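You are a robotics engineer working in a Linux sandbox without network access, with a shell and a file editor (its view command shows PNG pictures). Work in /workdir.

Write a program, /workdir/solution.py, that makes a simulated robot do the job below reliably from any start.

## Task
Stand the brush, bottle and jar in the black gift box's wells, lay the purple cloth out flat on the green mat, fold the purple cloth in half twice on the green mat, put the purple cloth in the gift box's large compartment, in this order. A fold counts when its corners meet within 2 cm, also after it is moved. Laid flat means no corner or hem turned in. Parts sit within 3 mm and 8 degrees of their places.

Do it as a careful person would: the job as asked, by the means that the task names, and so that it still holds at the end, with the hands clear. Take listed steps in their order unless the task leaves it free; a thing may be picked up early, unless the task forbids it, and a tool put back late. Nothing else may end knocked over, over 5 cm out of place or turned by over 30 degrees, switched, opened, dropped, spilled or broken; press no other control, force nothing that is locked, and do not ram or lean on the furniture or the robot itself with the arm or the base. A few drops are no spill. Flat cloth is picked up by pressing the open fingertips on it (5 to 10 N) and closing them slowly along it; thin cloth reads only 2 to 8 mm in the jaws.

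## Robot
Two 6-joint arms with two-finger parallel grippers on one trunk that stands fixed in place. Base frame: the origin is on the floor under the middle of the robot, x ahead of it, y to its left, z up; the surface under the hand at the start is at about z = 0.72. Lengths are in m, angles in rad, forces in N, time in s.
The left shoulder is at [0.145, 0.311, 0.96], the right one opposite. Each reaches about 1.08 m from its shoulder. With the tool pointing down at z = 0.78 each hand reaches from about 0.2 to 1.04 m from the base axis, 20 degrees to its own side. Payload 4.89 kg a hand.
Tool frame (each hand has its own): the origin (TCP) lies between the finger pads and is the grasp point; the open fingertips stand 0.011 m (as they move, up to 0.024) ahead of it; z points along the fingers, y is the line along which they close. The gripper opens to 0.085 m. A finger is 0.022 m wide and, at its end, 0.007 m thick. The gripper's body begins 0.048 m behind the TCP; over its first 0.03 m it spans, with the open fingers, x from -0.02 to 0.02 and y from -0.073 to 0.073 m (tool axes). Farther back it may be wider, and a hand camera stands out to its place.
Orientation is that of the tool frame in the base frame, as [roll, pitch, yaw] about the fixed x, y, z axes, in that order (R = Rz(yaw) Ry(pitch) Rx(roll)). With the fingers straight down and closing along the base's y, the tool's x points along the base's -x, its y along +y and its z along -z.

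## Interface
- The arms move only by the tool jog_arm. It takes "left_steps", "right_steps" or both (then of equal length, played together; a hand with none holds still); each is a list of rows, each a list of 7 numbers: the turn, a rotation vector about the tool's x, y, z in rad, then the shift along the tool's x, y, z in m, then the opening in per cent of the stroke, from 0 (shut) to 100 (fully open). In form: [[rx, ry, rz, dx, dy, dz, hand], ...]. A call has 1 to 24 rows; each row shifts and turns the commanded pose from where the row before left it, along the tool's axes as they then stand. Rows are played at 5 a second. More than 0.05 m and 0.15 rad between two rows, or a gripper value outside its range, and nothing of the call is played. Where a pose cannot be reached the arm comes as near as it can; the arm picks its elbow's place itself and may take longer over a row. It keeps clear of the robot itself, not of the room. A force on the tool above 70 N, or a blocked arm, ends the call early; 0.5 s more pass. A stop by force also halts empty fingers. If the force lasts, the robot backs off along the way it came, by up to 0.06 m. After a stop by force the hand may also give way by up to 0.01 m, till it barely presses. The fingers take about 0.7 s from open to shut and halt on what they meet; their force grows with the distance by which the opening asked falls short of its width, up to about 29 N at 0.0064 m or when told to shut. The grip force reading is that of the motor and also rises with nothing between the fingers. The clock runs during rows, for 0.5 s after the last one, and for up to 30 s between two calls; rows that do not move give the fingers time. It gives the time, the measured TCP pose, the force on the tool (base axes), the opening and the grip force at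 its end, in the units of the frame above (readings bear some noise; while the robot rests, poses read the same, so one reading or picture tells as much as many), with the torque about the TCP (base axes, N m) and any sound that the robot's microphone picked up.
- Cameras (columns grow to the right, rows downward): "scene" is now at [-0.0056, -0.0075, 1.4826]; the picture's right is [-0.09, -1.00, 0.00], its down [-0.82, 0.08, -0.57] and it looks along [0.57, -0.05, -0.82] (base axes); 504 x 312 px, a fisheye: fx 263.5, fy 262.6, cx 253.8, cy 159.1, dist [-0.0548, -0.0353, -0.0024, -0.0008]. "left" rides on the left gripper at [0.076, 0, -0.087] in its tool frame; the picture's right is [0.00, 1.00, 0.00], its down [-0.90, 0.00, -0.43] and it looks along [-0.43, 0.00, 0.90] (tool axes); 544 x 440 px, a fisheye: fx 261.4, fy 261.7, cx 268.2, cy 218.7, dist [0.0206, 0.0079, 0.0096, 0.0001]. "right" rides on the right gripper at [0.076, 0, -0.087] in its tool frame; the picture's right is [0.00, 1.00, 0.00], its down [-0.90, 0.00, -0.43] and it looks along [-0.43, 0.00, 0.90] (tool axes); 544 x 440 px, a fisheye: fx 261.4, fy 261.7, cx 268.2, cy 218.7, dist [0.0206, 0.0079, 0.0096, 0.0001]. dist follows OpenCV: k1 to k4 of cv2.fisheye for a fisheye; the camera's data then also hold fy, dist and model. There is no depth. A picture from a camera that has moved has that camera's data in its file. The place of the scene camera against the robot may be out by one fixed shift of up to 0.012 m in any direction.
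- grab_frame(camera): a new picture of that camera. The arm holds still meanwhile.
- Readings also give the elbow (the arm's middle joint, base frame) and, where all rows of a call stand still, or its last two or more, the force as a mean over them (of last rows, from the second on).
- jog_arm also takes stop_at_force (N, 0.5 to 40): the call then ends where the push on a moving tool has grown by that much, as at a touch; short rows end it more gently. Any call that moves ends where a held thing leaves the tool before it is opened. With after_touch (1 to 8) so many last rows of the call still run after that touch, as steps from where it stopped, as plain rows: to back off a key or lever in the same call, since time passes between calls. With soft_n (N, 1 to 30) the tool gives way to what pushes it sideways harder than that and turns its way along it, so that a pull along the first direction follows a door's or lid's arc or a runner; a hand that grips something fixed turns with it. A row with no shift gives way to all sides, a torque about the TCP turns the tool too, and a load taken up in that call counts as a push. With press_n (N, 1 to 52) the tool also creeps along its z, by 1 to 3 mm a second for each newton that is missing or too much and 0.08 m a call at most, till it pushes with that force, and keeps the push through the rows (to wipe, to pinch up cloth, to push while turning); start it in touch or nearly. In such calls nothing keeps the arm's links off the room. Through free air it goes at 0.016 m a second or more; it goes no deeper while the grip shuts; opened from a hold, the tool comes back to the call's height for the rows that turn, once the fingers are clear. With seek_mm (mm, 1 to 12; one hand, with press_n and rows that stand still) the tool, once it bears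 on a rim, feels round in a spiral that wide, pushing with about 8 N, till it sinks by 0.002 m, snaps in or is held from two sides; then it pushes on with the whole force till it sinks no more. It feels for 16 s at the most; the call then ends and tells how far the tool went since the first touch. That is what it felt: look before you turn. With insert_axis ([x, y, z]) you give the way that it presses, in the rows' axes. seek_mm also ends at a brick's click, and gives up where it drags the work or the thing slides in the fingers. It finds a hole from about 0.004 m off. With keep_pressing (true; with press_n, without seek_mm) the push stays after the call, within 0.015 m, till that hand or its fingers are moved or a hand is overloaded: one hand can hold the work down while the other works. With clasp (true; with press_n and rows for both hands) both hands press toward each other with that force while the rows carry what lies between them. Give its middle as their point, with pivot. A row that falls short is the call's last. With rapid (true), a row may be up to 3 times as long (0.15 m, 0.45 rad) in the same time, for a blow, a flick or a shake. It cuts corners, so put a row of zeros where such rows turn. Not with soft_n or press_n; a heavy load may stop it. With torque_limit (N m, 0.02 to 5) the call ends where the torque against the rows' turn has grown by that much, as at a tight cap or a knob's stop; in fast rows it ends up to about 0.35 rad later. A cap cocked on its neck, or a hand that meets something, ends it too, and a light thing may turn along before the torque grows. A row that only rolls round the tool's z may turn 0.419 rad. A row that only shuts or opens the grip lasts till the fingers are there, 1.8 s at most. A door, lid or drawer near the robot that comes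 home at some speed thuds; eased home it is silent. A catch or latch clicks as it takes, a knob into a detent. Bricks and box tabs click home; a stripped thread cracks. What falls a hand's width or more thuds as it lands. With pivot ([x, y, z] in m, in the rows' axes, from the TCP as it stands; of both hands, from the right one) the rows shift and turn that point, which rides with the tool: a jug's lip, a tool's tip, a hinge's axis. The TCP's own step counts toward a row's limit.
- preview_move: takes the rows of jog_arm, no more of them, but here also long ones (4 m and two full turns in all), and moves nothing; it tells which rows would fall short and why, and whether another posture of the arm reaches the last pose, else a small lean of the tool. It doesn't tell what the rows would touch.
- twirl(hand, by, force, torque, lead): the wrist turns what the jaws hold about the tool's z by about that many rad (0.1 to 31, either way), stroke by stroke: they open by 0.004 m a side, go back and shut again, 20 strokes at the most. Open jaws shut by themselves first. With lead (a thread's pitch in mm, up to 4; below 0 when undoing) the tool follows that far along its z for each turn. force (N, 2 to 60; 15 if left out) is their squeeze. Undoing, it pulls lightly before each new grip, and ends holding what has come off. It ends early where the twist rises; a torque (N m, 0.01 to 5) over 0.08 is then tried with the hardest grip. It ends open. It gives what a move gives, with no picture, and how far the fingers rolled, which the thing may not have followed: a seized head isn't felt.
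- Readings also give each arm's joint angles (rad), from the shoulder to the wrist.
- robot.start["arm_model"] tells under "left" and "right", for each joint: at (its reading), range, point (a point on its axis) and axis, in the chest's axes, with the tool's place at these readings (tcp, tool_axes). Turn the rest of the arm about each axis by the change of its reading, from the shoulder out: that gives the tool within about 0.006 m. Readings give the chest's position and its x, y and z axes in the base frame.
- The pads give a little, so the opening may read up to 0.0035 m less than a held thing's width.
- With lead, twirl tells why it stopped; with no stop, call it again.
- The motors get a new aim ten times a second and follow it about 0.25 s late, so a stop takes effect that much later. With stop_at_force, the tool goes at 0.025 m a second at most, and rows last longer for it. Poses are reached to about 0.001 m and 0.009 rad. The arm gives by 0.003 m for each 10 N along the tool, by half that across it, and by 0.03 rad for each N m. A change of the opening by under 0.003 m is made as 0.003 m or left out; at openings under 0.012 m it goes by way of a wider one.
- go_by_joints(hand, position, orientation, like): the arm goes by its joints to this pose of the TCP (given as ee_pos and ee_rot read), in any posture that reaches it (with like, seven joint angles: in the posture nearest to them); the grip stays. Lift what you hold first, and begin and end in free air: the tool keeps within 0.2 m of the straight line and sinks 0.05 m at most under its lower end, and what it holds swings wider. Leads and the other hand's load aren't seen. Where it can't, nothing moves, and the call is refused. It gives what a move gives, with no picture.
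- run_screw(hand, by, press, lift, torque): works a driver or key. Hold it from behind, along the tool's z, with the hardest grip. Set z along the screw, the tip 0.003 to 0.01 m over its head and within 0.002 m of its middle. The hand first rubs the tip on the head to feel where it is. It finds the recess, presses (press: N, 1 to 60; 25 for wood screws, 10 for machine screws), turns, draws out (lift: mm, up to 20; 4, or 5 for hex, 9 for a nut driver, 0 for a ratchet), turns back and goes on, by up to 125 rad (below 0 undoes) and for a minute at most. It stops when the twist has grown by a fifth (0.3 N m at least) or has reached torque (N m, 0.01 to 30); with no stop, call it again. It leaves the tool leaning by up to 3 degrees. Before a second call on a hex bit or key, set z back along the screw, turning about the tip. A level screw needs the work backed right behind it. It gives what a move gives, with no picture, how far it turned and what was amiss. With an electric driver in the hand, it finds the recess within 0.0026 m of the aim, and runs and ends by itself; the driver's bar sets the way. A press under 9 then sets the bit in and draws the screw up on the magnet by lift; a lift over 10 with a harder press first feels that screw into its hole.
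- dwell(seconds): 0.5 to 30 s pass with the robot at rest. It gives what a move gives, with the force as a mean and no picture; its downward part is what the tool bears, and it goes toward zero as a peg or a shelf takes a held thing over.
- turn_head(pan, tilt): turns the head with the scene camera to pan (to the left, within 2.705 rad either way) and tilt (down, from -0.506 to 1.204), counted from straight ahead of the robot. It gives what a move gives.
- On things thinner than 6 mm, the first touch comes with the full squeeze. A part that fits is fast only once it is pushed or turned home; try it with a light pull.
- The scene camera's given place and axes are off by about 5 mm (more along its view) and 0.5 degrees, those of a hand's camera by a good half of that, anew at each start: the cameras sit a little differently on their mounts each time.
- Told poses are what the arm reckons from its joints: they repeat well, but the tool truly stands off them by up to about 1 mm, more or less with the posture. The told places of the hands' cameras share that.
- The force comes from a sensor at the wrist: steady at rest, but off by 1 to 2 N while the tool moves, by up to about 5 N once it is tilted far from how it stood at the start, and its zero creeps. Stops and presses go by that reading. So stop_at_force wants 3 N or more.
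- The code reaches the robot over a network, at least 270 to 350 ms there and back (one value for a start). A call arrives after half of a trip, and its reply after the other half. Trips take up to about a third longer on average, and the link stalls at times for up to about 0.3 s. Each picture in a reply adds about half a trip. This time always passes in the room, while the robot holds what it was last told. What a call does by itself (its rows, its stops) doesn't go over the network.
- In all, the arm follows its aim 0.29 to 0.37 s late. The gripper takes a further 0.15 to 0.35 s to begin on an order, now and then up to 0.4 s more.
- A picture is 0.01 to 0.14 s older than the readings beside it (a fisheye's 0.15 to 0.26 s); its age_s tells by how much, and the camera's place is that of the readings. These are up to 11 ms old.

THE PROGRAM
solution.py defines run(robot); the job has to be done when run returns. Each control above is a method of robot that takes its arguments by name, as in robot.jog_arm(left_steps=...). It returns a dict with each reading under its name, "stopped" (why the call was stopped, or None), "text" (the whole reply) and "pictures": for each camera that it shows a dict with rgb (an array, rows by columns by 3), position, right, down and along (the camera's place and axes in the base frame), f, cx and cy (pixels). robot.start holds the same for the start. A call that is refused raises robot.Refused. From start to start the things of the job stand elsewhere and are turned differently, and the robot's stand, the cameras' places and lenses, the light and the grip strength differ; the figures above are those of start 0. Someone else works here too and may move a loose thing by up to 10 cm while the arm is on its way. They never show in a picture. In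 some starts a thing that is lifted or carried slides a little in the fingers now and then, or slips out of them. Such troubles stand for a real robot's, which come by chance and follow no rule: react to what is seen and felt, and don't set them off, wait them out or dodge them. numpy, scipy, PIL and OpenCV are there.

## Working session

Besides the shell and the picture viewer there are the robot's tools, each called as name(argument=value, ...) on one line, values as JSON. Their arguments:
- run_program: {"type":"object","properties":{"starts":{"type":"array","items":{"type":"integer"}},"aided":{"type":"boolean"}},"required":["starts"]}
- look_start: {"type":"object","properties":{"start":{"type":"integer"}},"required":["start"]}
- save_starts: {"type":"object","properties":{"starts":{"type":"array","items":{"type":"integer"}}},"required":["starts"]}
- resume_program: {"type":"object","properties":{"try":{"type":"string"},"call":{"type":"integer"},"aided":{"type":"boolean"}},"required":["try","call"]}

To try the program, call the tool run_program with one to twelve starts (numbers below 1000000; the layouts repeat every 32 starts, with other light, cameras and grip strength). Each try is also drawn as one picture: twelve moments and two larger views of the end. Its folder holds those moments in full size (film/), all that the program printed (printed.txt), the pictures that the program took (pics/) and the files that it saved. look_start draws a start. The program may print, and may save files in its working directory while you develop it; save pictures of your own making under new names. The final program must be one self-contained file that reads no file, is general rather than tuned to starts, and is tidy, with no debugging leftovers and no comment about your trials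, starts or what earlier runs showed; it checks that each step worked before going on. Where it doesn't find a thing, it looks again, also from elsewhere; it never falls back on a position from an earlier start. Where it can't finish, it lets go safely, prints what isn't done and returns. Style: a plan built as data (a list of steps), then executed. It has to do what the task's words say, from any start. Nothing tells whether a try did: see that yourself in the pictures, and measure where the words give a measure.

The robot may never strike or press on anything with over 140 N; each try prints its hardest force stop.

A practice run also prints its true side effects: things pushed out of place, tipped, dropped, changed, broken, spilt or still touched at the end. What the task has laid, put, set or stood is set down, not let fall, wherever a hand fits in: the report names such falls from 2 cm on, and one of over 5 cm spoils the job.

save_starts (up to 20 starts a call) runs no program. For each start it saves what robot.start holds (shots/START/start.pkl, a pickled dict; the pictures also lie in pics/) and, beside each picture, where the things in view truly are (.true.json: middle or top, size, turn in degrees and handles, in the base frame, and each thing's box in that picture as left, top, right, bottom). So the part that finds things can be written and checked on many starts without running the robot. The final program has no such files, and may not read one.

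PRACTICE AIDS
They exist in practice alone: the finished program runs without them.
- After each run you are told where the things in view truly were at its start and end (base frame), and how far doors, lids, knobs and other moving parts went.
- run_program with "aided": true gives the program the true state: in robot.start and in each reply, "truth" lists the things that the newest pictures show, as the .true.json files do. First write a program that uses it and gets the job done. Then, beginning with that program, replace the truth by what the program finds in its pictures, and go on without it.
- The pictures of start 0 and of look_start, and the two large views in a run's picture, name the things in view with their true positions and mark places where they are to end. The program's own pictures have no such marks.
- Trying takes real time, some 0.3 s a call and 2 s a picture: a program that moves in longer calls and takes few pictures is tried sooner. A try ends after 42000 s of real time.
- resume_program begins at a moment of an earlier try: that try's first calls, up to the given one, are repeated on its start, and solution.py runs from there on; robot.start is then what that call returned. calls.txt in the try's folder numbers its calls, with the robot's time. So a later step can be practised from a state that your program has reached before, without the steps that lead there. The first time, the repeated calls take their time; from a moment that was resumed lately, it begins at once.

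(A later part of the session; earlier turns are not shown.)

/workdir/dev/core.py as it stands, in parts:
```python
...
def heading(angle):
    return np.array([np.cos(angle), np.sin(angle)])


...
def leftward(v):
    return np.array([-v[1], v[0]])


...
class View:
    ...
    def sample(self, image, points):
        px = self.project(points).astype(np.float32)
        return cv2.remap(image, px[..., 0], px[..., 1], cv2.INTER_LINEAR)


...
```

```bash
cd /workdir; cat dev/sheet.py dev/e6.py; cat dev/grid.py dev/mont.py
```

```text
# ---------------------------------------------------------------- seeing the cloth

SIDE = 0.29                  # the cloth's edge


def purpleness(rgb):
    """Positive on the purple cloth, negative on the blue table, the green mat and grey things."""
    r, g, b = np.log(cv2.GaussianBlur(rgb.astype(np.float32), (0, 0), 0.7) + 6).transpose(2, 0, 1)
    return np.minimum(r - g - 0.06, b - g - 0.18)


def unhidden(view):
    """1 where a picture shows the room, 0 on the camera's own fingers and its dark rim."""
    rows, columns = view.rgb.shape[:2]
    seen = np.zeros((rows, columns), np.float32)
    cv2.circle(seen, tuple(int(c) for c in view.middle), int(1.05 * view.focal[0]), 1.0, -1)
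    if view.opening is not None:
        seen[int(view.middle[1] + 0.11 * view.focal[1]):] = 0
    seen[[0, -1]] = seen[:, [0, -1]] = 0
    return seen


class Outline:
    """The cloth's outline on the table, anticlockwise in even steps."""

    STEP = 0.002

    def __init__(self, points):
        closed = np.vstack([points, points[:1]])
        run = np.append(0, np.cumsum(np.linalg.norm(np.diff(closed, axis=0), axis=1)))
        at = np.arange(0, run[-1], self.STEP)
        self.points = np.stack([np.interp(at, run, closed[:, i]) for i in (0, 1)], 1)
        shape = self.points.astype(np.float32)
        if cv2.contourArea(shape, oriented=True) < 0:
            self.points = self.points[::-1]
        moments = cv2.moments(shape * 1000)
        self.area = moments["m00"] * 1e-6
        self.centre = np.array([moments["m10"], moments["m01"]]) / moments["m00"] * 1e-3
        self.cut_off = False

    def arms_of(self, span):
        steps = int(span / self.STEP)
        return np.roll(self.points, -steps, 0) - self.points, np.roll(self.points, steps, 0) - self.points

    def angles(self, span):
        """The inner angle at each point, between the points `span` along the outline on either side."""
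        ahead, behind = self.arms_of(span)
        return (np.arctan2(behind[:, 1], behind[:, 0]) - np.arctan2(ahead[:, 1], ahead[:, 0])) % (2 * np.pi)

    def tips(self, span=0.024, bluntest=2.4):
        """The outline's points, each as (place, inner angle, inward way)."""
        angles = self.angles(span)
        ahead = self.arms_of(span)[0]
        sharpest = ndimage.minimum_filter1d(angles, int(1.5 * span / self.STEP), mode="wrap")
        return [(self.points[i], angles[i], heading(bearing(ahead[i]) + angles[i] / 2))
                for i in np.flatnonzero((angles == sharpest) & (angles < bluntest))]


def cloth_outline(views, near, half=0.4, cell=0.0015, z=TABLE + 0.002):
    """The outline that all the views agree on, or None where they show no cloth."""
    chart = Chart(near, half, cell)
    points = chart.points(z)
    score = np.full(points.shape[:2], np.inf, np.float32)
    for view in views:
        seen = view.sample(unhidden(view), points) > 0.99
        score[seen] = np.minimum(score, view.sample(purpleness(view.rgb), points))[seen]
    unseen = np.isinf(score)
    mask = ndimage.binary_opening(ndimage.binary_closing((score > 0) & ~unseen, iterations=2))
    contours = cv2.findContours(mask.astype(np.uint8), cv2.RETR_EXTERNAL, cv2.CHAIN_APPROX_NONE)[0]
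    contour = max(contours, key=cv2.contourArea, default=None)
    if contour is None or cv2.contourArea(contour) * cell ** 2 < 0.002:
        return None
    cells = contour[:, 0]
    outline = Outline(chart.place(ndimage.gaussian_filter1d(cells.astype(float), 1.0, axis=0, mode="wrap")))
    outline.cut_off = bool(ndimage.binary_dilation(unseen, iterations=3)[cells[:, 1], cells[:, 0]].any())
    return outline


class Lab:
    def __init__(self, robot):
        self.a = a = Arms(robot)
        DBG.arms = a; DBG.note(robot.start)
        a.look('scene')
        t = DBG.truth['green mat']
        self.mat = np.array(t['top'][:2])
        box = np.array(DBG.truth['black gift box']['centre'][:2])
        ways = [heading(np.radians(t['yaw']) + k * np.pi / 2) for k in range(4)]
        tobox = max(ways, key=lambda w: w @ (box - self.mat))
        self.out = max([leftward(tobox), -leftward(tobox)], key=lambda w: w[0])
        self.left = leftward(self.out)
        self.holder = 'left' if tobox @ self.left > 0 else 'right'
        self.picker = OTHER[self.holder]
        self.mid = self.mat - 0.04 * tobox
        self.mid = self.mid + self.out * (0.55 - self.mid @ self.out)
        self.tobox = tobox

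    def side(self, h):
        return self.left * (1 if h == 'left' else -1)

    def watch_pose(self, h, xy, height=0.33, yaw=None):
        yaw = bearing(self.out) if yaw is None else yaw
        return pose(xy + heading(yaw) * (0.076 - 0.12 * (height + 0.087)), TABLE + height, yaw)

    def rise(self, h, z):
        q = self.a.pose(h); q[2] = max(q[2], z); return q


    def holds(self, h):
        return self.a.opening(h) > 0.001 and self.a.readings[h + '_grasp_force'] > 3

    def pinch_pose(self, h, xy, closing):
        a = self.a
        yaw = a.easy_yaw(h, xy, closing + np.pi / 2)
        q = pose(xy, TABLE + 0.022, yaw)
        out = heading(yaw) * np.sign(heading(yaw) @ (xy - a.shoulder[h][:2]))
        q2 = a.leaned(h, q, out, 0.55)
        q = q2 if q2 is not None else a.within_reach(h, q)
        q[:2] -= unit(q[4:]) * 0.022 * np.sin(length(q[4:]))
        return q

    def pinch(self, spots, width=45, press=7):
        a = self.a
        qs = {h: self.pinch_pose(h, *spots[h]) for h in spots}
        a.move({h: [self.rise(h, TABLE + 0.09), shifted(q, z=0.07), shifted(q, z=0.012)] for h, q in qs.items()}, {h: width for h in qs})
        for h, q in qs.items():
            a.go(h, shifted(q, z=-0.012), step=0.008, stop_at_force=4)
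            q = a.pose(h); t0 = DBG.now()
            a.play({h: [(shifted(q, z=0.0003 * i), g) for i, g in enumerate(np.linspace(width, 0, 7))] + [(shifted(q, z=0.0018), 0)]}, press_n=press)
            DBG.log('pinch', h, 'touch', q[:3], 'end', a.place(h)[2], a.force(h), 'opening', a.opening(h), 'took', round(DBG.now() - t0, 1))
        a.move({h: [shifted(a.pose(h), z=0.015)] for h in qs}, step=0.008, rest=1)
        DBG.log('   holds', [(self.holds(h), a.opening(h)) for h in qs])
        return all(self.holds(h) for h in qs)

    def take_tip(self, h, t):
        for depth, width in ((0.026, 45), (0.034, 60)):
            if self.pinch({h: (t[0] + depth * t[2], bearing(t[2]))}, width):
                return True
        return False

    def shake(self, hands, way=(0, 0), z=-0.1, times=2):
        a = self.a
        a.play({h: [(shifted(a.pose(h), np.array(way) * k, z * k), 0) for k in [1, 0] * times + [0]] for h in hands}, rapid=True)

    def trail(self, h):
        a = self.a; s = self.side(h); o = OTHER[h]
        mid = self.mid - 0.05 * self.out
        start, end = mid - 0.2 * s, mid + 0.3 * s
        yaw = a.pose(h)[3]
        a.move({h: [self.rise(h, TABLE + 0.3), pose(mid, TABLE + 0.5, yaw)], o: [self.rise(o, TABLE + 0.3), pose(mid - 0.5 * s, TABLE + 0.38, bearing(self.out))]})
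        self.shake([h], self.out * 0.1, 0.0)
        a.go(h, pose(start, TABLE + 0.41, yaw), pose(start + 0.14 * s, TABLE + 0.30, yaw), pose(end - 0.08 * s, TABLE + 0.06, yaw), pose(end, TABLE + 0.04, yaw))

    def pair(self, centre, z, span, yaws):
        return {h: pose(centre + self.side(h) * span / 2, TABLE + z, yaws[h]) for h in HANDS}

    def both(self, *legs, **kw):
        return self.a.move({h: [l[h] for l in legs] for h in HANDS}, **kw)

    def lift(self, centre, z, force=3.5):
        a = self.a
        ql, qr = a.pose('left'), a.pose('right')
        span = length(ql[:2] - qr[:2]); turn = wrap(bearing(self.left) - bearing(ql[:2] - qr[:2]))
        yaws = {h: a.pose(h)[3] + turn for h in HANDS}
        self.both({h: shifted(a.pose(h), z=0.12) for h in HANDS}, self.pair(centre, z, span - 0.005, yaws))
        self.both(self.pair(centre, z, max(min(span + 0.15, 0.43), span + 0.01), yaws), step=0.006, stop_at_force=force)
        wide = length(a.place('left') - a.place('right'))
        DBG.log('span', round(span, 3), 'taut', round(wide, 3), 'openings', [a.opening(h) for h in HANDS])
        return wide, yaws

    def spread(self):
        wide, yaws = self.lift(self.mid, 0.40)
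        span = wide - 0.012
        at = lambda along, z: self.pair(self.mid + self.out * along, z, span, yaws)
        self.both(at(0, 0.40))
        self.shake(HANDS, self.out * 0.09, 0.0)
        self.both(at(0.22, 0.32), at(0.11, 0.22), at(-0.11, 0.05), at(-0.16, 0.035))

    def release(self, hands, width=55):
        a = self.a
        a.set_grips({h: width for h in hands})
        a.move({h: [shifted(a.pose(h), z=0.06)] for h in hands})

    def view_cloth(self, tag, c, h=None, height=0.33):
        a = self.a
        if h is None:
            h = min(HANDS, key=lambda h: length(c - a.shoulder[h][:2]))
            o = OTHER[h]
            a.move({o: [pose(c + 0.42 * self.side(o) - 0.1 * self.out, TABLE + 0.3, bearing(self.out))], h: [self.watch_pose(h, c, height)]}, {h: 100})
        else:
            a.go(h, self.watch_pose(h, c, height), grip=100)
        v = a.look(h); DBG.cloth(tag)
        o = cloth_outline([v], c)
        if o.cut_off:
            c = o.centre
            a.go(h, self.watch_pose(h, c, height + 0.05)); v = a.look(h)
            o = cloth_outline([v], c)
        DBG.log(tag, 'area', round(o.area / SIDE ** 2, 3), 'cut', o.cut_off, 'tips', [int(np.degrees(t[1])) for t in o.tips()])
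        o.view = v
        return o

    def free_edges(self, o):
        tips = [t for t in o.tips() if abs(t[1] - np.pi / 2) < 0.38]
        found = []
        if o.area > 0.58 * SIDE ** 2:
            for s, t in zip(tips, tips[1:] + tips[:1]):
                d = t[0] - s[0]
                if 0.88 * SIDE < length(d) < 1.08 * SIDE and abs(wrap(bearing(s[2]) - bearing(d) - np.pi / 4)) < 0.4 and abs(wrap(bearing(t[2]) - bearing(d) - 3 * np.pi / 4)) < 0.4:
                    found.append((s, t))
        return found

    def open_out(self, o):
        a = self.a
        h = min(HANDS, key=lambda h: length(o.centre - a.shoulder[h][:2]))
        t = max(o.tips(), key=lambda t: length(t[0] - o.centre) - 0.05 * abs(t[1] - 1.4))
        DBG.pic('heap', o.view, o.centre, marks=[t[0]], outline=o.points)
        if not self.take_tip(h, t):
            return
        self.trail(h)
        k = OTHER[h]
        grip = a.place(h)[:2]
        o = self.view_cloth('kite', grip - 0.28 * self.side(h), k, 0.28)
        tips = o.tips(bluntest=2.6)
        far = max(tips, key=lambda t: length(t[0] - grip)); R = length(far[0] - grip)
        sh = [t for t in tips if length(t[0] - far[0]) > 0.04 and length(t[0] - grip) > 0.72 * R]
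        t = max(sh, key=lambda t: length(t[0] - grip)) if sh else far
        DBG.log('kite', [(round(length(t[0] - grip), 3), int(np.degrees(t[1]))) for t in tips])
        DBG.pic('kite', o.view, grip - 0.22 * self.side(h), marks=[t[0]], outline=o.points)
        ok = self.take_tip(k, t)
        p, k = self.picker, self.holder
        for i in range(3):
            if not ok: break
            self.spread()
            line = a.place(p)[:2], a.place(k)[:2]
            self.release([p])
            c = (line[0] + line[1]) / 2 + 0.14 * self.out + self.side(p) * 0.06
            o = self.view_cloth('laid', c, p)
            t = max(o.tips(), key=lambda t: t[0] @ self.out)
            DBG.pic('laid%d' % i, o.view, c - self.side(p) * 0.06, marks=[t[0]], outline=o.points)
            if self.free_edges(o) or not self.holds(k) or i == 2 or (i == 1 and o.area < 0.5 * SIDE ** 2):
                break
            ok = self.take_tip(p, t)
        self.release([h for h in HANDS if a.grip[h] == 0])

    def lay_by(self, edge):
        a = self.a
        s, t = edge
        normal = -leftward(unit(t[0] - s[0]))
        sign = 1 if normal @ self.out > 0 else -1
        ends = dict(zip(('right', 'left') if sign > 0 else ('left', 'right'), (s, t)))
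        if not self.pinch({h: (e[0] + 0.026 * e[2], bearing(e[2])) for h, e in ends.items()}):
            self.release(HANDS); return
        lead = self.out * sign
        end = self.goal + lead * (SIDE / 2 - 0.02)
        wide, yaws = self.lift(end - lead * 0.33, 0.34, 3.0)
        span = wide - 0.006
        at = lambda back, z: self.pair(end - lead * back, z, span, yaws)
        self.both(at(0.36, 0.31), at(0.26, 0.23), at(0.06, 0.05), at(0.0, 0.028), step=0.03)
        self.release(HANDS)

    def square(self, o):
        r = cv2.minAreaRect((o.points * 1000).astype(np.float32))
        c = cv2.boxPoints(r) / 1000
        if cv2.contourArea(c, oriented=True) < 0: c = c[::-1]
        gaps = [np.linalg.norm(o.points - p, axis=1).min() for p in c]
        return c.astype(float), np.array(r[1]) / 1000, np.array(gaps)

    def rel(self, tag, idx):
        a = self.a; a.look('scene'); c = DBG.corners()
        for h, i in idx.items():
            DBG.log('  ', tag, h, 'corner-tcp (f,l,z)', np.array([(c[i, :2] - a.place(h)[:2]) @ self.out, (c[i, :2] - a.place(h)[:2]) @ self.side(h), c[i, 2] - a.place(h)[2]]).round(3))

    def fold1(self, o, how, lean):
        a = self.a
        c, _, _ = self.square(o)
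        near = np.argsort(c @ self.out)[:2]; far = np.argsort(c @ self.out)[2:]
        src = dict(zip(('right', 'left'), c[near[np.argsort(c[near] @ self.left)]]))
        dst = dict(zip(('right', 'left'), c[far[np.argsort(c[far] @ self.left)]]))
        f = unit(dst['left'] - src['left']); ins = {'left': -leftward(f), 'right': leftward(f)}
        tc = DBG.corners()
        idx = {h: int(np.argmin(np.linalg.norm(tc[:, :2] - src[h], axis=1))) for h in HANDS}
        jdx = {h: int(np.argmin(np.linalg.norm(tc[:, :2] - dst[h], axis=1))) for h in HANDS}
        d1, d2, width = {'diag': (0.0185, 0.0185, 45), 'edge': (0.022, 0.016, 45), 'small': (0.010, 0.015, 33), 'sdiag': (0.012, 0.012, 36)}[how]
        spots = {h: (src[h] + d1 * f + d2 * ins[h], bearing(f + ins[h]) if 'diag' in how else bearing(f)) for h in HANDS}
        if not self.pinch(spots, width):
            self.release(HANDS); return False
        self.rel('pinched', idx)
        q0 = {h: a.pose(h) for h in HANDS}
        def at(s, z, l):
            out = {}
            for h in HANDS:
                e = dst[h] - (d1 + 0.003) * f + d2 * ins[h]
                twist = 2 * wrap(bearing(f) - spots[h][1], np.pi) if how == 'sdiag' else 0
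                out[h] = pose(q0[h][:2] + s * (e - q0[h][:2]) + f * 0.024 * np.sin(l), TABLE + z + 0.024 * np.cos(l), q0[h][3] + twist * min(1, s * 1.3), -f * l)
            return out
        self.both(at(0.15, 0.06, 0), at(0.35, 0.095, 0.3 * lean), at(0.55, 0.10, 0.6 * lean), at(0.8, 0.055, lean), at(1.0, 0.012 + 0.03 * np.sin(lean), lean), step=0.02)
        self.rel('carried', idx)
        DBG.log('   base moved', (DBG.corners() - tc)[list(jdx.values())].round(3).tolist())
        DBG.save('carried', a.look('left').rgb[60:400, 100:440])
        self.release(HANDS, 45)
        o = self.view_cloth('fold1', np.mean(list(dst.values()), 0) - 0.07 * f, height=0.22)
        c = DBG.corners()
        DBG.log('FOLD1', how, lean, [np.array([(c[idx[h]] - c[jdx[h]])[:2] @ f, (c[idx[h]] - c[jdx[h]])[:2] @ ins[h], (c[idx[h]] - c[jdx[h]])[2]]).round(3) for h in HANDS])
        DBG.pic('fold1' + how, o.view, o.centre, half=0.18)
        return o

    def fold2(self, o, depth, width):
        a = self.a
        c, _, _ = self.square(o)
        order = np.argsort(c @ self.left)
        h = min(HANDS, key=lambda h: length(o.centre - a.shoulder[h][:2]))
        src, dst = c[order[:2]].mean(0), c[order[2:]].mean(0)
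        f = unit(dst - src)
        if not self.pinch({h: (src + depth * f, bearing(f))}, width):
            self.release([h]); return False
        q0 = a.pose(h); e = dst - depth * f
        at = lambda s, z: pose(q0[:2] + s * (e - q0[:2]), TABLE + z + 0.024, q0[3])
        a.go(h, at(0.15, 0.06), at(0.35, 0.095), at(0.55, 0.1), at(0.8, 0.055), at(1.0, 0.014), step=0.02)
        DBG.save('carried2', a.look(h).rgb[60:400, 100:440]); DBG.cloth('carried2')
        self.release([h], 45)
        o = self.view_cloth('fold2', dst - 0.07 * f, h, height=0.2)
        c = DBG.corners()
        DBG.log('FOLD2', depth, width, (c - c.mean(0)).round(3).tolist())
        DBG.pic('fold2', o.view, o.centre, half=0.14)

def run(robot):
    L = Lab(robot); a = L.a
    n = int(os.getcwd().split('start')[-1])
    L.goal = L.mat + 0.055 * L.tobox * (1 if L.mat[0] > 0.7 else -0.3) + L.out * (-0.05 if L.mat[0] > 0.7 else 0.05)
    c = np.array(DBG.truth['purple cloth']['centre'][:2])
    a.move({h: [L.rise(h, TABLE + 0.3)] for h in HANDS})
    o = L.view_cloth('start', c, L.picker, 0.28)
    passes = 0
    while DBG.now() < 235:
        edges = L.free_edges(o)
        _, size, gaps = L.square(o)
        DBG.log('size', size, 'gaps', gaps, 'edges', len(edges))
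        if passes and gaps.max() < 0.02 and size.min() > 0.255:
            break
        if edges:
            e = max(edges, key=lambda e: abs(unit(e[1][0] - e[0][0]) @ L.left))
            DBG.pic('edge', o.view, o.centre, marks=[e[0][0], e[1][0]], outline=o.points)
            L.lay_by(e); passes += 1; c = L.goal
        else:
            L.open_out(o); c = L.mid - 0.03 * L.out
        o = L.view_cloth('free', c)
    DBG.pic('flat', o.view, o.centre, outline=o.points)
    if o.area > 0.85 * SIDE ** 2:
        o = L.fold1(o, *[('diag', 0), ('edge', 0), ('small', 0), ('sdiag', 0), ('edge', 0.7), ('small', 0.7)][ORDER.index(n) % 6])
        if o:
            L.fold2(o, *[(0.022, 45), (0.012, 36)][ORDER.index(n) % 2])
    DBG.log('real', time.time() - DBG.t0)
ORDER = [4, 7, 9, 12, 13, 14, 18, 21, 8, 10, 16, 31]
"""grid.py RUNPREFIX CELL [pattern] : one row per start of the debug pictures"""
import sys,glob,re,os
from PIL import Image, ImageDraw
pre,cell=sys.argv[1],int(sys.argv[2]); pat=sys.argv[3] if len(sys.argv)>3 else ''
only=sys.argv[4].split(',') if len(sys.argv)>4 else None
runs=sorted(glob.glob(f'/workdir/runs/{pre}_*'),key=lambda r:int(re.findall(r'start(\d+)',r)[0]))
if only: runs=[r for r in runs if re.findall(r'start(\d+)',r)[0] in only]
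rows=[[(re.findall(r'start(\d+)',r)[0],f) for f in sorted(glob.glob(r+'/d/*.png')) if re.search(pat,os.path.basename(f))] for r in runs]
maxc=2000//cell
if max(map(len,rows))>maxc or max(map(len,rows))*2<=maxc or os.environ.get('FLOW'):
    flat=[x for r in rows for x in r]; rows=[flat[i:i+maxc] for i in range(0,len(flat),maxc)]
W=Image.new('RGB',(cell*max(map(len,rows)),cell*len(rows)))
for i,r in enumerate(rows):
    for j,(s,f) in enumerate(r):
        im=Image.open(f).convert('RGB'); im.thumbnail((cell,cell),Image.LANCZOS) if max(im.size)>=cell else None
        if max(im.size)<cell: k=cell/max(im.size); im=im.resize((int(im.width*k),int(im.height*k)),Image.LANCZOS)
        ImageDraw.Draw(im).text((2,2),s+':'+os.path.basename(f)[:-4],fill=(255,255,0))
        W.paste(im,(j*cell,i*cell))
W.save('/workdir/v/a.png'); print(W.size)
import sys
from PIL import Image, ImageDraw
import os
def mont(files,out,cols=3,scale=1.0):
    ims=[Image.open(f).convert('RGB') for f in files]
    w=int(max(i.width for i in ims)*scale); h=int(max(i.height for i in ims)*scale)
    rows=(len(ims)+cols-1)//cols
    W=Image.new('RGB',(w*cols,h*rows))
    for k,i in enumerate(ims):
        s=min(w/i.width,h/i.height)
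        i=i.resize((int(i.width*s),int(i.height*s)),Image.LANCZOS)
        ImageDraw.Draw(i).text((2,2),os.path.basename(files[k])[:-4],fill=(255,255,0))
        W.paste(i,((k%cols)*w,(k//cols)*h))
    W.save(out)
if __name__=='__main__':
    mont(sys.argv[3:],'/workdir/v/a.png',int(sys.argv[1]),float(sys.argv[2]))
```

```bash
cd /workdir; for s in 8 9; do echo == $s; cut -c1-330 runs/009_start$s/log.txt | tail -32; done; python dev/grid.py 009 330 'flat|carried|fold' 8,9
```

```text
== 8
 195.4 size [0.2926 0.2462] gaps [0.0138 0.0084 0.0138 0.0135] edges 1
 205.7 pinch right touch [ 0.5783 -0.3882  0.7441] end 0.7452 [ 0.5 -0.1  6.9] opening 0.002 took 3.9
 210.2 pinch left touch [ 0.5982 -0.1521  0.7446] end 0.7455 [-0.9 -4.2  5.9] opening 0.002 took 2.9
 211.8    holds [(True, 0.002), (True, 0.002)]
 215.9 span 0.234 taut 0.234 openings [0.002, 0.002]
 227.2 free TRUE open 0.96 top 0.737 sides [0.254 0.282 0.283 0.235] [[0.824, -0.278, 0.721], [0.875, -0.029, 0.721], [0.594, -0.007, 0.724], [0.59, -0.29, 0.735]] {}
 227.2 free area 0.943 cut False tips [136, 102, 98, 116]
 227.2 size [0.2887 0.2888] gaps [0.0118 0.0361 0.0166 0.0032] edges 1
 237.3 pinch right touch [ 0.8538 -0.0485  0.7438] end 0.7453 [ 0.6 -0.1  6.1] opening 0.0023 took 4.0
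 242.0 pinch left touch [ 0.6152 -0.0258  0.7446] end 0.7457 [2.3 0.1 6.8] opening 0.002 took 3.1
 243.6    holds [(True, 0.0023), (True, 0.002)]
 248.9 span 0.24 taut 0.242 openings [0.002, 0.0023]
 262.0 free TRUE open 0.96 top 0.736 sides [0.278 0.271 0.278 0.281] [[0.589, -0.299, 0.721], [0.867, -0.295, 0.721], [0.872, -0.024, 0.721], [0.594, -0.018, 0.733]] {}
 262.0 free area 0.95 cut False tips [113, 111, 115, 107]
 276.8 pinch left touch [ 0.5975 -0.022   0.7455] end 0.7458 [0.8 0.2 6.8] opening 0.0017 took 7.9
 282.2 pinch right touch [ 0.5934 -0.2816  0.7453] end 0.7455 [ 1.1 -1.   5.9] opening 0.0017 took 3.8
 283.7    holds [(True, 0.0017), (True, 0.0017)]
 283.7    pinched left corner-tcp (f,l,z) [ 0.     0.004 -0.018]
 283.7    pinched right corner-tcp (f,l,z) [-0.003  0.013 -0.035]
 288.9    carried left corner-tcp (f,l,z) [ 0.     0.002 -0.018]
 288.9    carried right corner-tcp (f,l,z) [-0.009  0.011 -0.031]
 288.9    base moved [[-0.002, 0.007, 0.0], [-0.003, -0.008, 0.005]]
 296.5 fold1 TRUE open 0.48 top 0.74 sides [0.01  0.287 0.012 0.282] [[0.874, -0.302, 0.728], [0.864, -0.303, 0.726], [0.87, -0.016, 0.721], [0.876, -0.02, 0.73]] {}
 296.5 fold1 area 0.48 cut False tips [109, 114, 82, 91]
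 296.5 FOLD1 small 0 [array([0.006, 0.004, 0.009]), array([0.01 , 0.001, 0.002])]
 310.4 pinch right touch [ 0.8095 -0.2777  0.7444] end 0.7458 [-2.2 -0.9  8.1] opening 0.0064 took 8.5
 312.6    holds [(True, 0.0023)]
 317.4 carried2 TRUE open 0.24 top 0.76 sides [0.051 0.056 0.009 0.036] [[0.876, -0.034, 0.755], [0.837, -0.063, 0.739], [0.87, -0.021, 0.721], [0.879, -0.022, 0.721]] {}
 323.3 fold2 TRUE open 0.27 top 0.756 sides [0.096 0.063 0.01  0.034] [[0.883, 0.012, 0.721], [0.828, -0.064, 0.74], [0.87, -0.021, 0.721], [0.88, -0.022, 0.721]] {}
 323.3 fold2 area 0.252 cut False tips [101, 99, 112, 89, 100]
 323.3 FOLD2 0.022 45 [[0.018, 0.036, -0.005], [-0.037, -0.04, 0.014], [0.005, 0.003, -0.005], [0.015, 0.002, -0.005]]
 323.3 real 2577.0172760486603
== 9
  88.6 SHORT {'right': (array([ 0.471, -0.14 ,  0.764,  0.284,  0.016, -0.019]), array([ 0.467, -0.14 ,  0.754,  0.282,  0.   ,  0.   ])), 'left': (array([ 0.584,  0.083,  0.754, -1.275, -0.001, -0.002]), array([ 0.584,  0.083,  0.754, -1.274,  0.   ,  0.   ]))} 29, -0.3529, 1.3442]
left joints allow a turn about the tool's z of: [2.094, -3.84]
right joints allow a turn about the tool's z of: [2.967, -2.967]
chest position: [-0.0001, 0.0001, 0.9601]
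chest axes: [[1.0, 0.0, 0.0002], [0.0, 1.0, -0.0001], [-0.0002, 0.0001, 1.0]]
head pan, tilt: [-0.047, 0.897]
  94.5 pinch right touch [ 0.4662 -0.1391  0.7443] end 0.7457 [-1.6 -0.7 13.6] opening 0.0024 took 4.2
 101.3 pinch left touch [0.5836 0.0828 0.7444] end 0.7455 [-1.8 -1.6  7.2] opening 0.0024 took 5.0
 102.9    holds [(True, 0.0024), (True, 0.0024)]
 108.4 span 0.251 taut 0.252 openings [0.0024, 0.0024]
 121.1 free TRUE open 0.96 top 0.731 sides [0.278 0.279 0.287 0.285] [[0.37, 0.162, 0.722], [0.648, 0.155, 0.726], [0.654, -0.124, 0.721], [0.367, -0.123, 0.721]] {}
 121.1 free area 0.978 cut False tips [113, 104, 97, 102]
 121.1 size [0.296 0.292] gaps [0.0137 0.0163 0.013  0.004 ] edges 2
 131.5 stopped stopped in row 6 (left hand): the held thing left the tool; the commanded pose is now the measured one
 131.5 pinch left touch [0.3789 0.1498 0.7452] end 0.746 [-0.1  0.1  1.4] opening 0.0041 took 3.1
 136.2 pinch right touch [ 0.3752 -0.1147  0.7457] end 0.7466 [0.4 1.6 7.2] opening 0.006 took 3.0
 137.8    holds [(True, 0.0017), (True, 0.0019)]
 137.8    pinched left corner-tcp (f,l,z) [-0.     0.009 -0.027]
 137.8    pinched right corner-tcp (f,l,z) [-0.001  0.001 -0.027]
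 143.5    carried left corner-tcp (f,l,z) [-0.004  0.009 -0.027]
 143.5    carried right corner-tcp (f,l,z) [-0.001  0.001 -0.027]
 143.5    base moved [[0.007, -0.005, 0.005], [0.0, -0.007, 0.002]]
 152.4 fold1 TRUE open 0.49 top 0.737 sides [0.007 0.283 0.014 0.279] [[0.649, 0.157, 0.727], [0.653, 0.152, 0.725], [0.654, -0.131, 0.722], [0.649, -0.122, 0.731]] {}
 152.4 fold1 area 0.505 cut False tips [121, 103, 94, 95]
 152.4 FOLD1 small 0 [array([-0.004, -0.005,  0.002]), array([-0.005,  0.009,  0.009])]
 165.8 pinch left touch [ 0.5823 -0.1183  0.7449] end 0.746 [1.4 1.  6.5] opening 0.0065 took 7.8
 167.4    holds [(True, 0.006)]
 172.9 carried2 TRUE open 0.22 top 0.759 sides [0.006 0.048 0.021 0.048] [[0.651, 0.156, 0.725], [0.653, 0.151, 0.723], [0.633, 0.112, 0.743], [0.642, 0.123, 0.759]] {}
 179.0 fold2 TRUE open 0.27 top 0.738 sides [0.004 0.028 0.011 0.017] [[0.655, 0.155, 0.722], [0.654, 0.151, 0.721], [0.649, 0.177, 0.73], [0.652, 0.172, 0.721]] {}
 179.0 fold2 area 0.288 cut False tips [95, 128, 88, 95]
 179.0 FOLD2 0.022 45 [[0.002, -0.009, -0.002], [0.001, -0.013, -0.003], [-0.004, 0.013, 0.006], [-0.001, 0.008, -0.003]]
 179.0 real 1194.314706325531
(1650, 660)
```

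View /workdir/v/a.png

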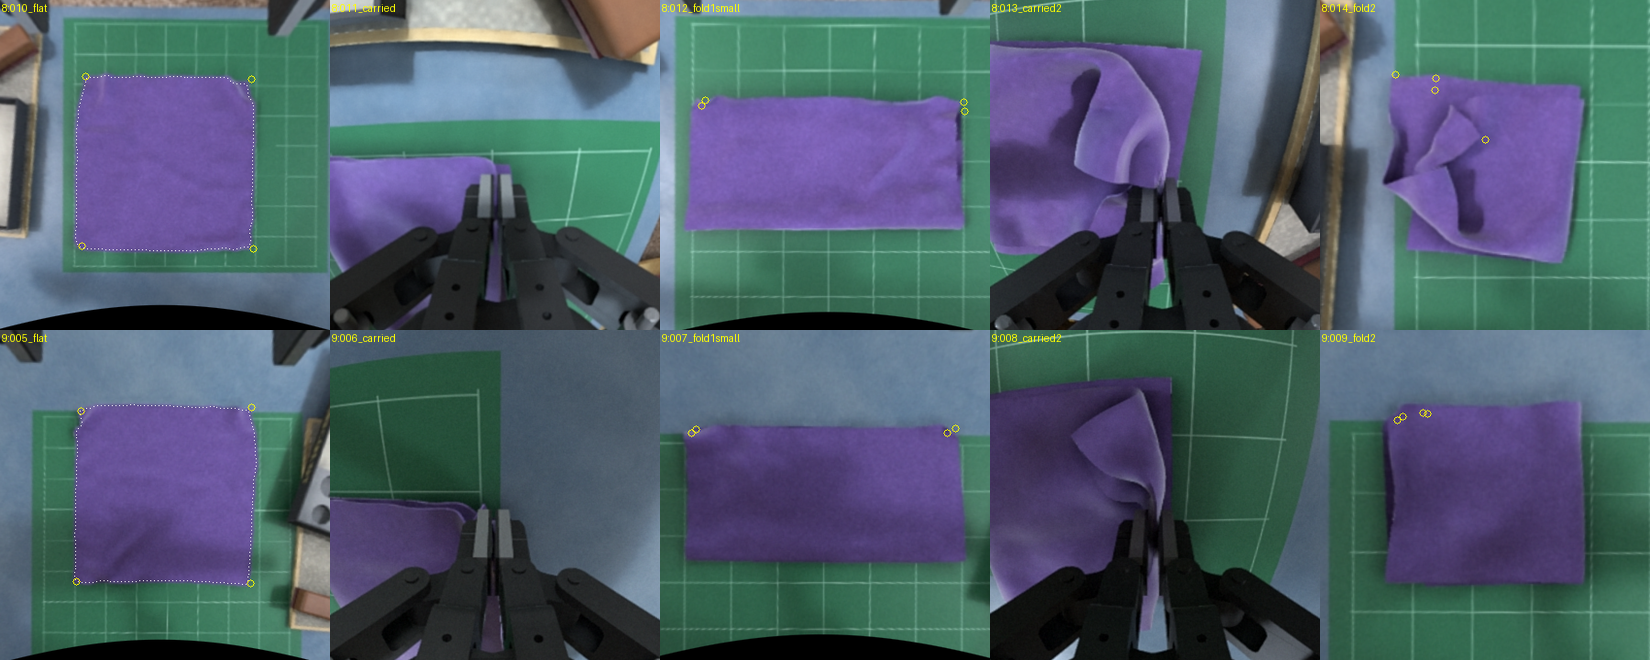

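```bash
cd /workdir; ls runs/004_start4 runs/004_start4/pics; cat shots/4/pics/000_scene.true.json | python -c "
import json,sys
d=json.load(sys.stdin)
for t in (d if isinstance(d,list) else d.get('things',d)): print(t)
"; python dev/mont.py 2 1.6 runs/004_start4/pics/002_right.png runs/004_start4/pics/006_right.png runs/004_start4/pics/008_right.png runs/004_start4/pics/011_right.png
```

```text
runs/004_start4:
calls.txt
film
film.png
pics
printed.txt
solution.py

runs/004_start4/pics:
000_left.json
000_left.png
000_right.json
000_right.png
000_scene.json
000_scene.png
002_right.json
002_right.png
003_left.json
003_left.png
004_scene.json
004_scene.png
006_right.json
006_right.png
008_right.json
008_right.png
011_right.json
011_right.png
018_scene.json
018_scene.png
019_left.json
019_left.png
021_right.json
021_right.png
{'name': 'black gift box', 'centre': [0.513, -0.368, 0.743], 'size': [0.29, 0.2, 0.03], 'yaw': -93.0, 'tilt': 0, 'foot_top_z': [0.728, 0.758], 'box': [319, 128, 397, 185]}
{'name': 'velvet brush', 'centre': [0.376, -0.25, 0.743], 'size': [0.034, 0.1, 0.03], 'yaw': -173.0, 'tilt': 0, 'foot_top_z': [0.728, 0.758], 'box': [317, 181, 348, 196]}
{'name': 'cleaner bottle', 'centre': [0.329, -0.432, 0.766], 'size': [0.032, 0.032, 0.076], 'yaw': 108.0, 'tilt': 0, 'foot_top_z': [0.728, 0.804], 'box': [377, 190, 391, 206]}
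{'name': 'stylus gel jar', 'centre': [0.341, -0.353, 0.74], 'size': [0.028, 0.028, 0.024], 'yaw': 72.0, 'tilt': 0, 'foot_top_z': [0.728, 0.752], 'box': [356, 193, 366, 204]}
{'name': 'purple cloth', 'centre': [0.636, 0.308, 0.742], 'corners': [[0.674, 0.231, 0.738], [0.723, 0.357, 0.748], [0.674, 0.408, 0.723], [0.525, 0.273, 0.741]], 'top_z': 0.79, 'own_corners': [[0.543, 0.268, 0.721], [0.634, 0.323, 0.721], [0.65, 0.391, 0.722], [0.638, 0.231, 0.721]], 'lies_open': 0.21, 'box': [162, 100, 203, 148]}
{'name': 'green mat', 'top': [0.44, 0.01, 0.72], 'size': [0.44, 0.42], 'yaw': -90.0}
{'name': "gift box's large compartment", 'top': [0.515, -0.323, 0.732], 'size': [0.19, 0.19], 'yaw': -93.0}
{'name': 'care set board', 'centre': [0.458, -0.366, 0.724], 'size': [0.31, 0.34, 0.008], 'yaw': -93.0, 'tilt': 0, 'foot_top_z': [0.72, 0.728], 'box': [314, 131, 401, 221]}
{'name': 'orange t-shirt', 'centre': [0.741, -0.602, 0.752], 'corners': [[0.69, -0.703, 0.724], [0.858, -0.555, 0.728], [0.785, -0.503, 0.722], [0.641, -0.673, 0.723]], 'top_z': 0.831, 'own_corners': [[0.745, -0.681, 0.721], [0.737, -0.609, 0.721], [0.839, -0.553, 0.721], [0.664, -0.657, 0.721]], 'lies_open': 0.2, 'neck': [0.763, -0.518, 0.725], 'box': [371, 97, 413, 137]}
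```

View /workdir/v/a.png

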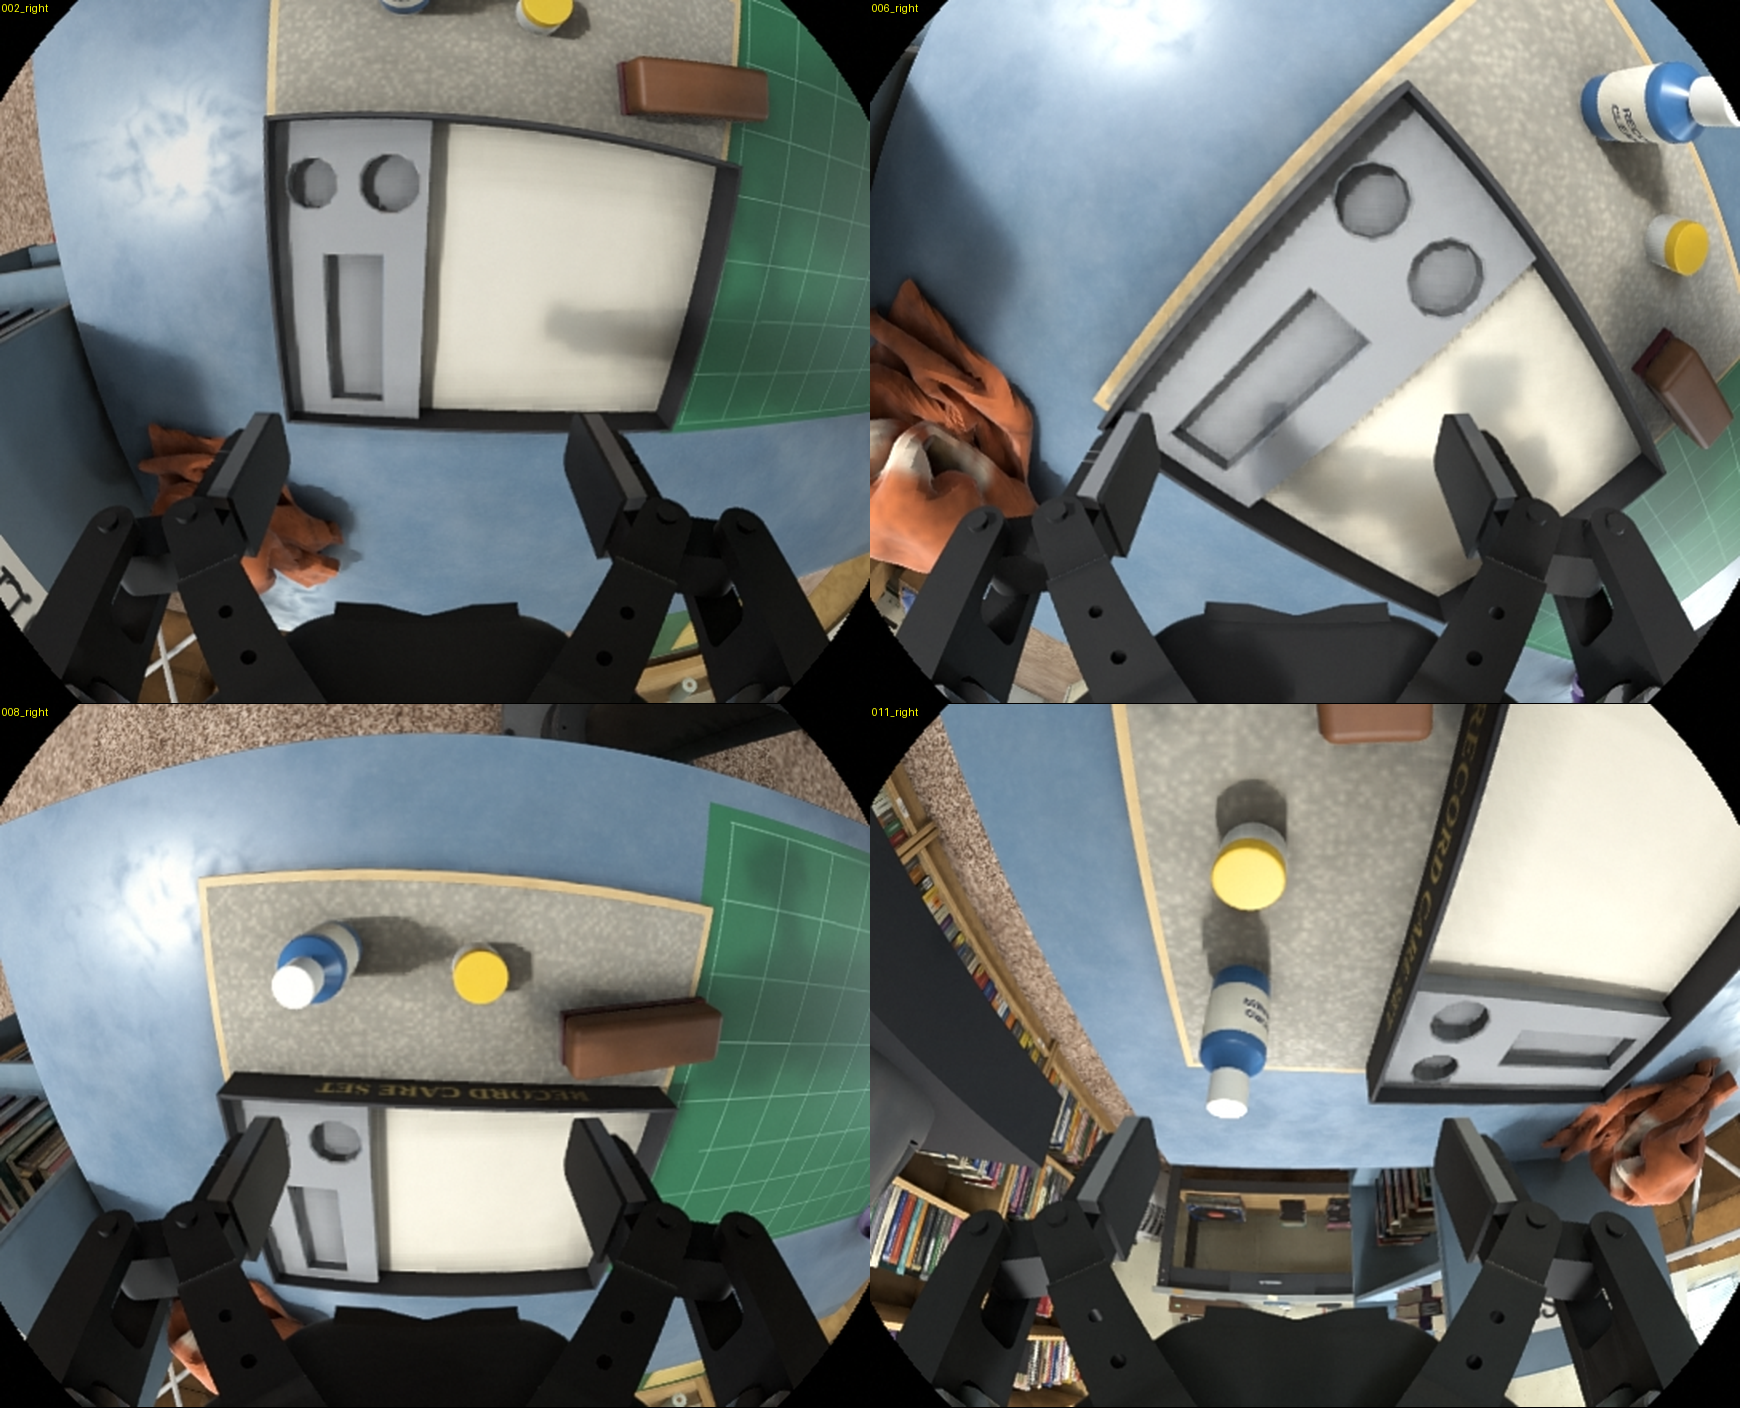

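View /workdir/start0/pics/000_scene.png

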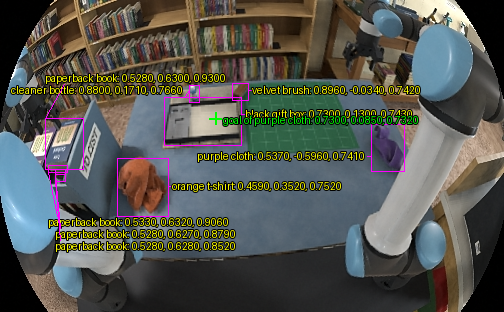

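```bash
cd /workdir; cat runs/004_start4/pics/002_right.json; mkdir -p t; cat > dev/off.py <<'EOF'
"""offline helpers"""
import sys, json, pickle, glob, os
sys.path.insert(0, '/workdir/dev')
import numpy as np, cv2
from PIL import Image
NS = {}
class _N:
    def __getattr__(s, k): return lambda *a, **k: None
def load(*parts):
    NS['DBG'] = _N()
    for p in parts:
        exec(compile(open(f'/workdir/dev/{p}.py').read(), p + '.py', 'exec'), NS)
    return NS
def file_view(path):
    j = json.load(open(path + '.json'))
    j = j.get('camera', j)
    j['rgb'] = np.array(Image.open(path + '.png').convert('RGB'))
    v = NS['View'](j); v.opening = None if 'scene' in path else 100
    return v
def pkl_view(path):
    d = pickle.load(open(path, 'rb'))
    v = NS['View'].__new__(NS['View']); v.__dict__.update(d['view']); v.truth = d['truth']; v.readings = d['readings']
    return v
def show(ims, cols, name='/workdir/v/a.png', labels=None):
    h = max(i.shape[0] for i in ims); w = max(i.shape[1] for i in ims)
    rows = (len(ims) + cols - 1) // cols
    W = np.zeros((rows * h, cols * w, 3), np.uint8)
    for k, i in enumerate(ims):
        if i.ndim == 2: i = np.dstack([i] * 3)
        i = np.ascontiguousarray(i.astype(np.uint8))
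        if labels: cv2.putText(i, str(labels[k]), (2, 11), cv2.FONT_HERSHEY_PLAIN, 0.9, (255, 255, 0), 1)
        W[(k // cols) * h:(k // cols) * h + i.shape[0], (k % cols) * w:(k % cols) * w + i.shape[1]] = i
    cv2.imwrite(name, W[..., ::-1]); print(W.shape)
EOF
cat > t/wells.py <<'EOF'
import sys; sys.path.insert(0,'/workdir/dev')
from off import *
globals().update(load('core'))
c=np.array([0.513,-0.368]); yaw=np.radians(-93)
U,V=heading(yaw),leftward(heading(yaw))
ims=[];lab=[]
for z in (0.742,0.746,0.750):
  for n in ('002','006','011'):
    v=file_view(f'/workdir/runs/004_start4/pics/{n}_right')
    a,b=np.meshgrid(np.arange(-0.11,0.11,0.0004),np.arange(0.04,0.155,0.0004))
    P=np.concatenate([c+a[...,None]*V+b[...,None]*U,np.full(a.shape+(1,),z)],-1)
    im=v.sample(v.rgb,P).copy()
    for x in np.arange(-0.10,0.101,0.02): cv2.line(im,(int((x+0.11)/0.0004),0),(int((x+0.11)/0.0004),8),(255,0,0),1)
    for y in np.arange(0.04,0.151,0.02): cv2.line(im,(0,int((y-0.04)/0.0004)),(8,int((y-0.04)/0.0004)),(255,0,0),1)
    ims.append(im);lab.append(f'{n} {z}')
show(ims,3,labels=lab)
EOF
python t/wells.py
```

```text
{"position": [0.4369, -0.4181, 0.9888], "right": [0.0, 1.0, -0.0002], "down": [0.9031, 0.0002, 0.4294], "along": [0.4294, -0.0002, -0.9031], "f": 261.4, "cx": 268.2, "cy": 218.7, "fy": 261.7, "dist": [0.0206, 0.0079, 0.0096, 0.0001], "model": "fisheye", "age_s": 0.226}(864, 1650, 3)
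```

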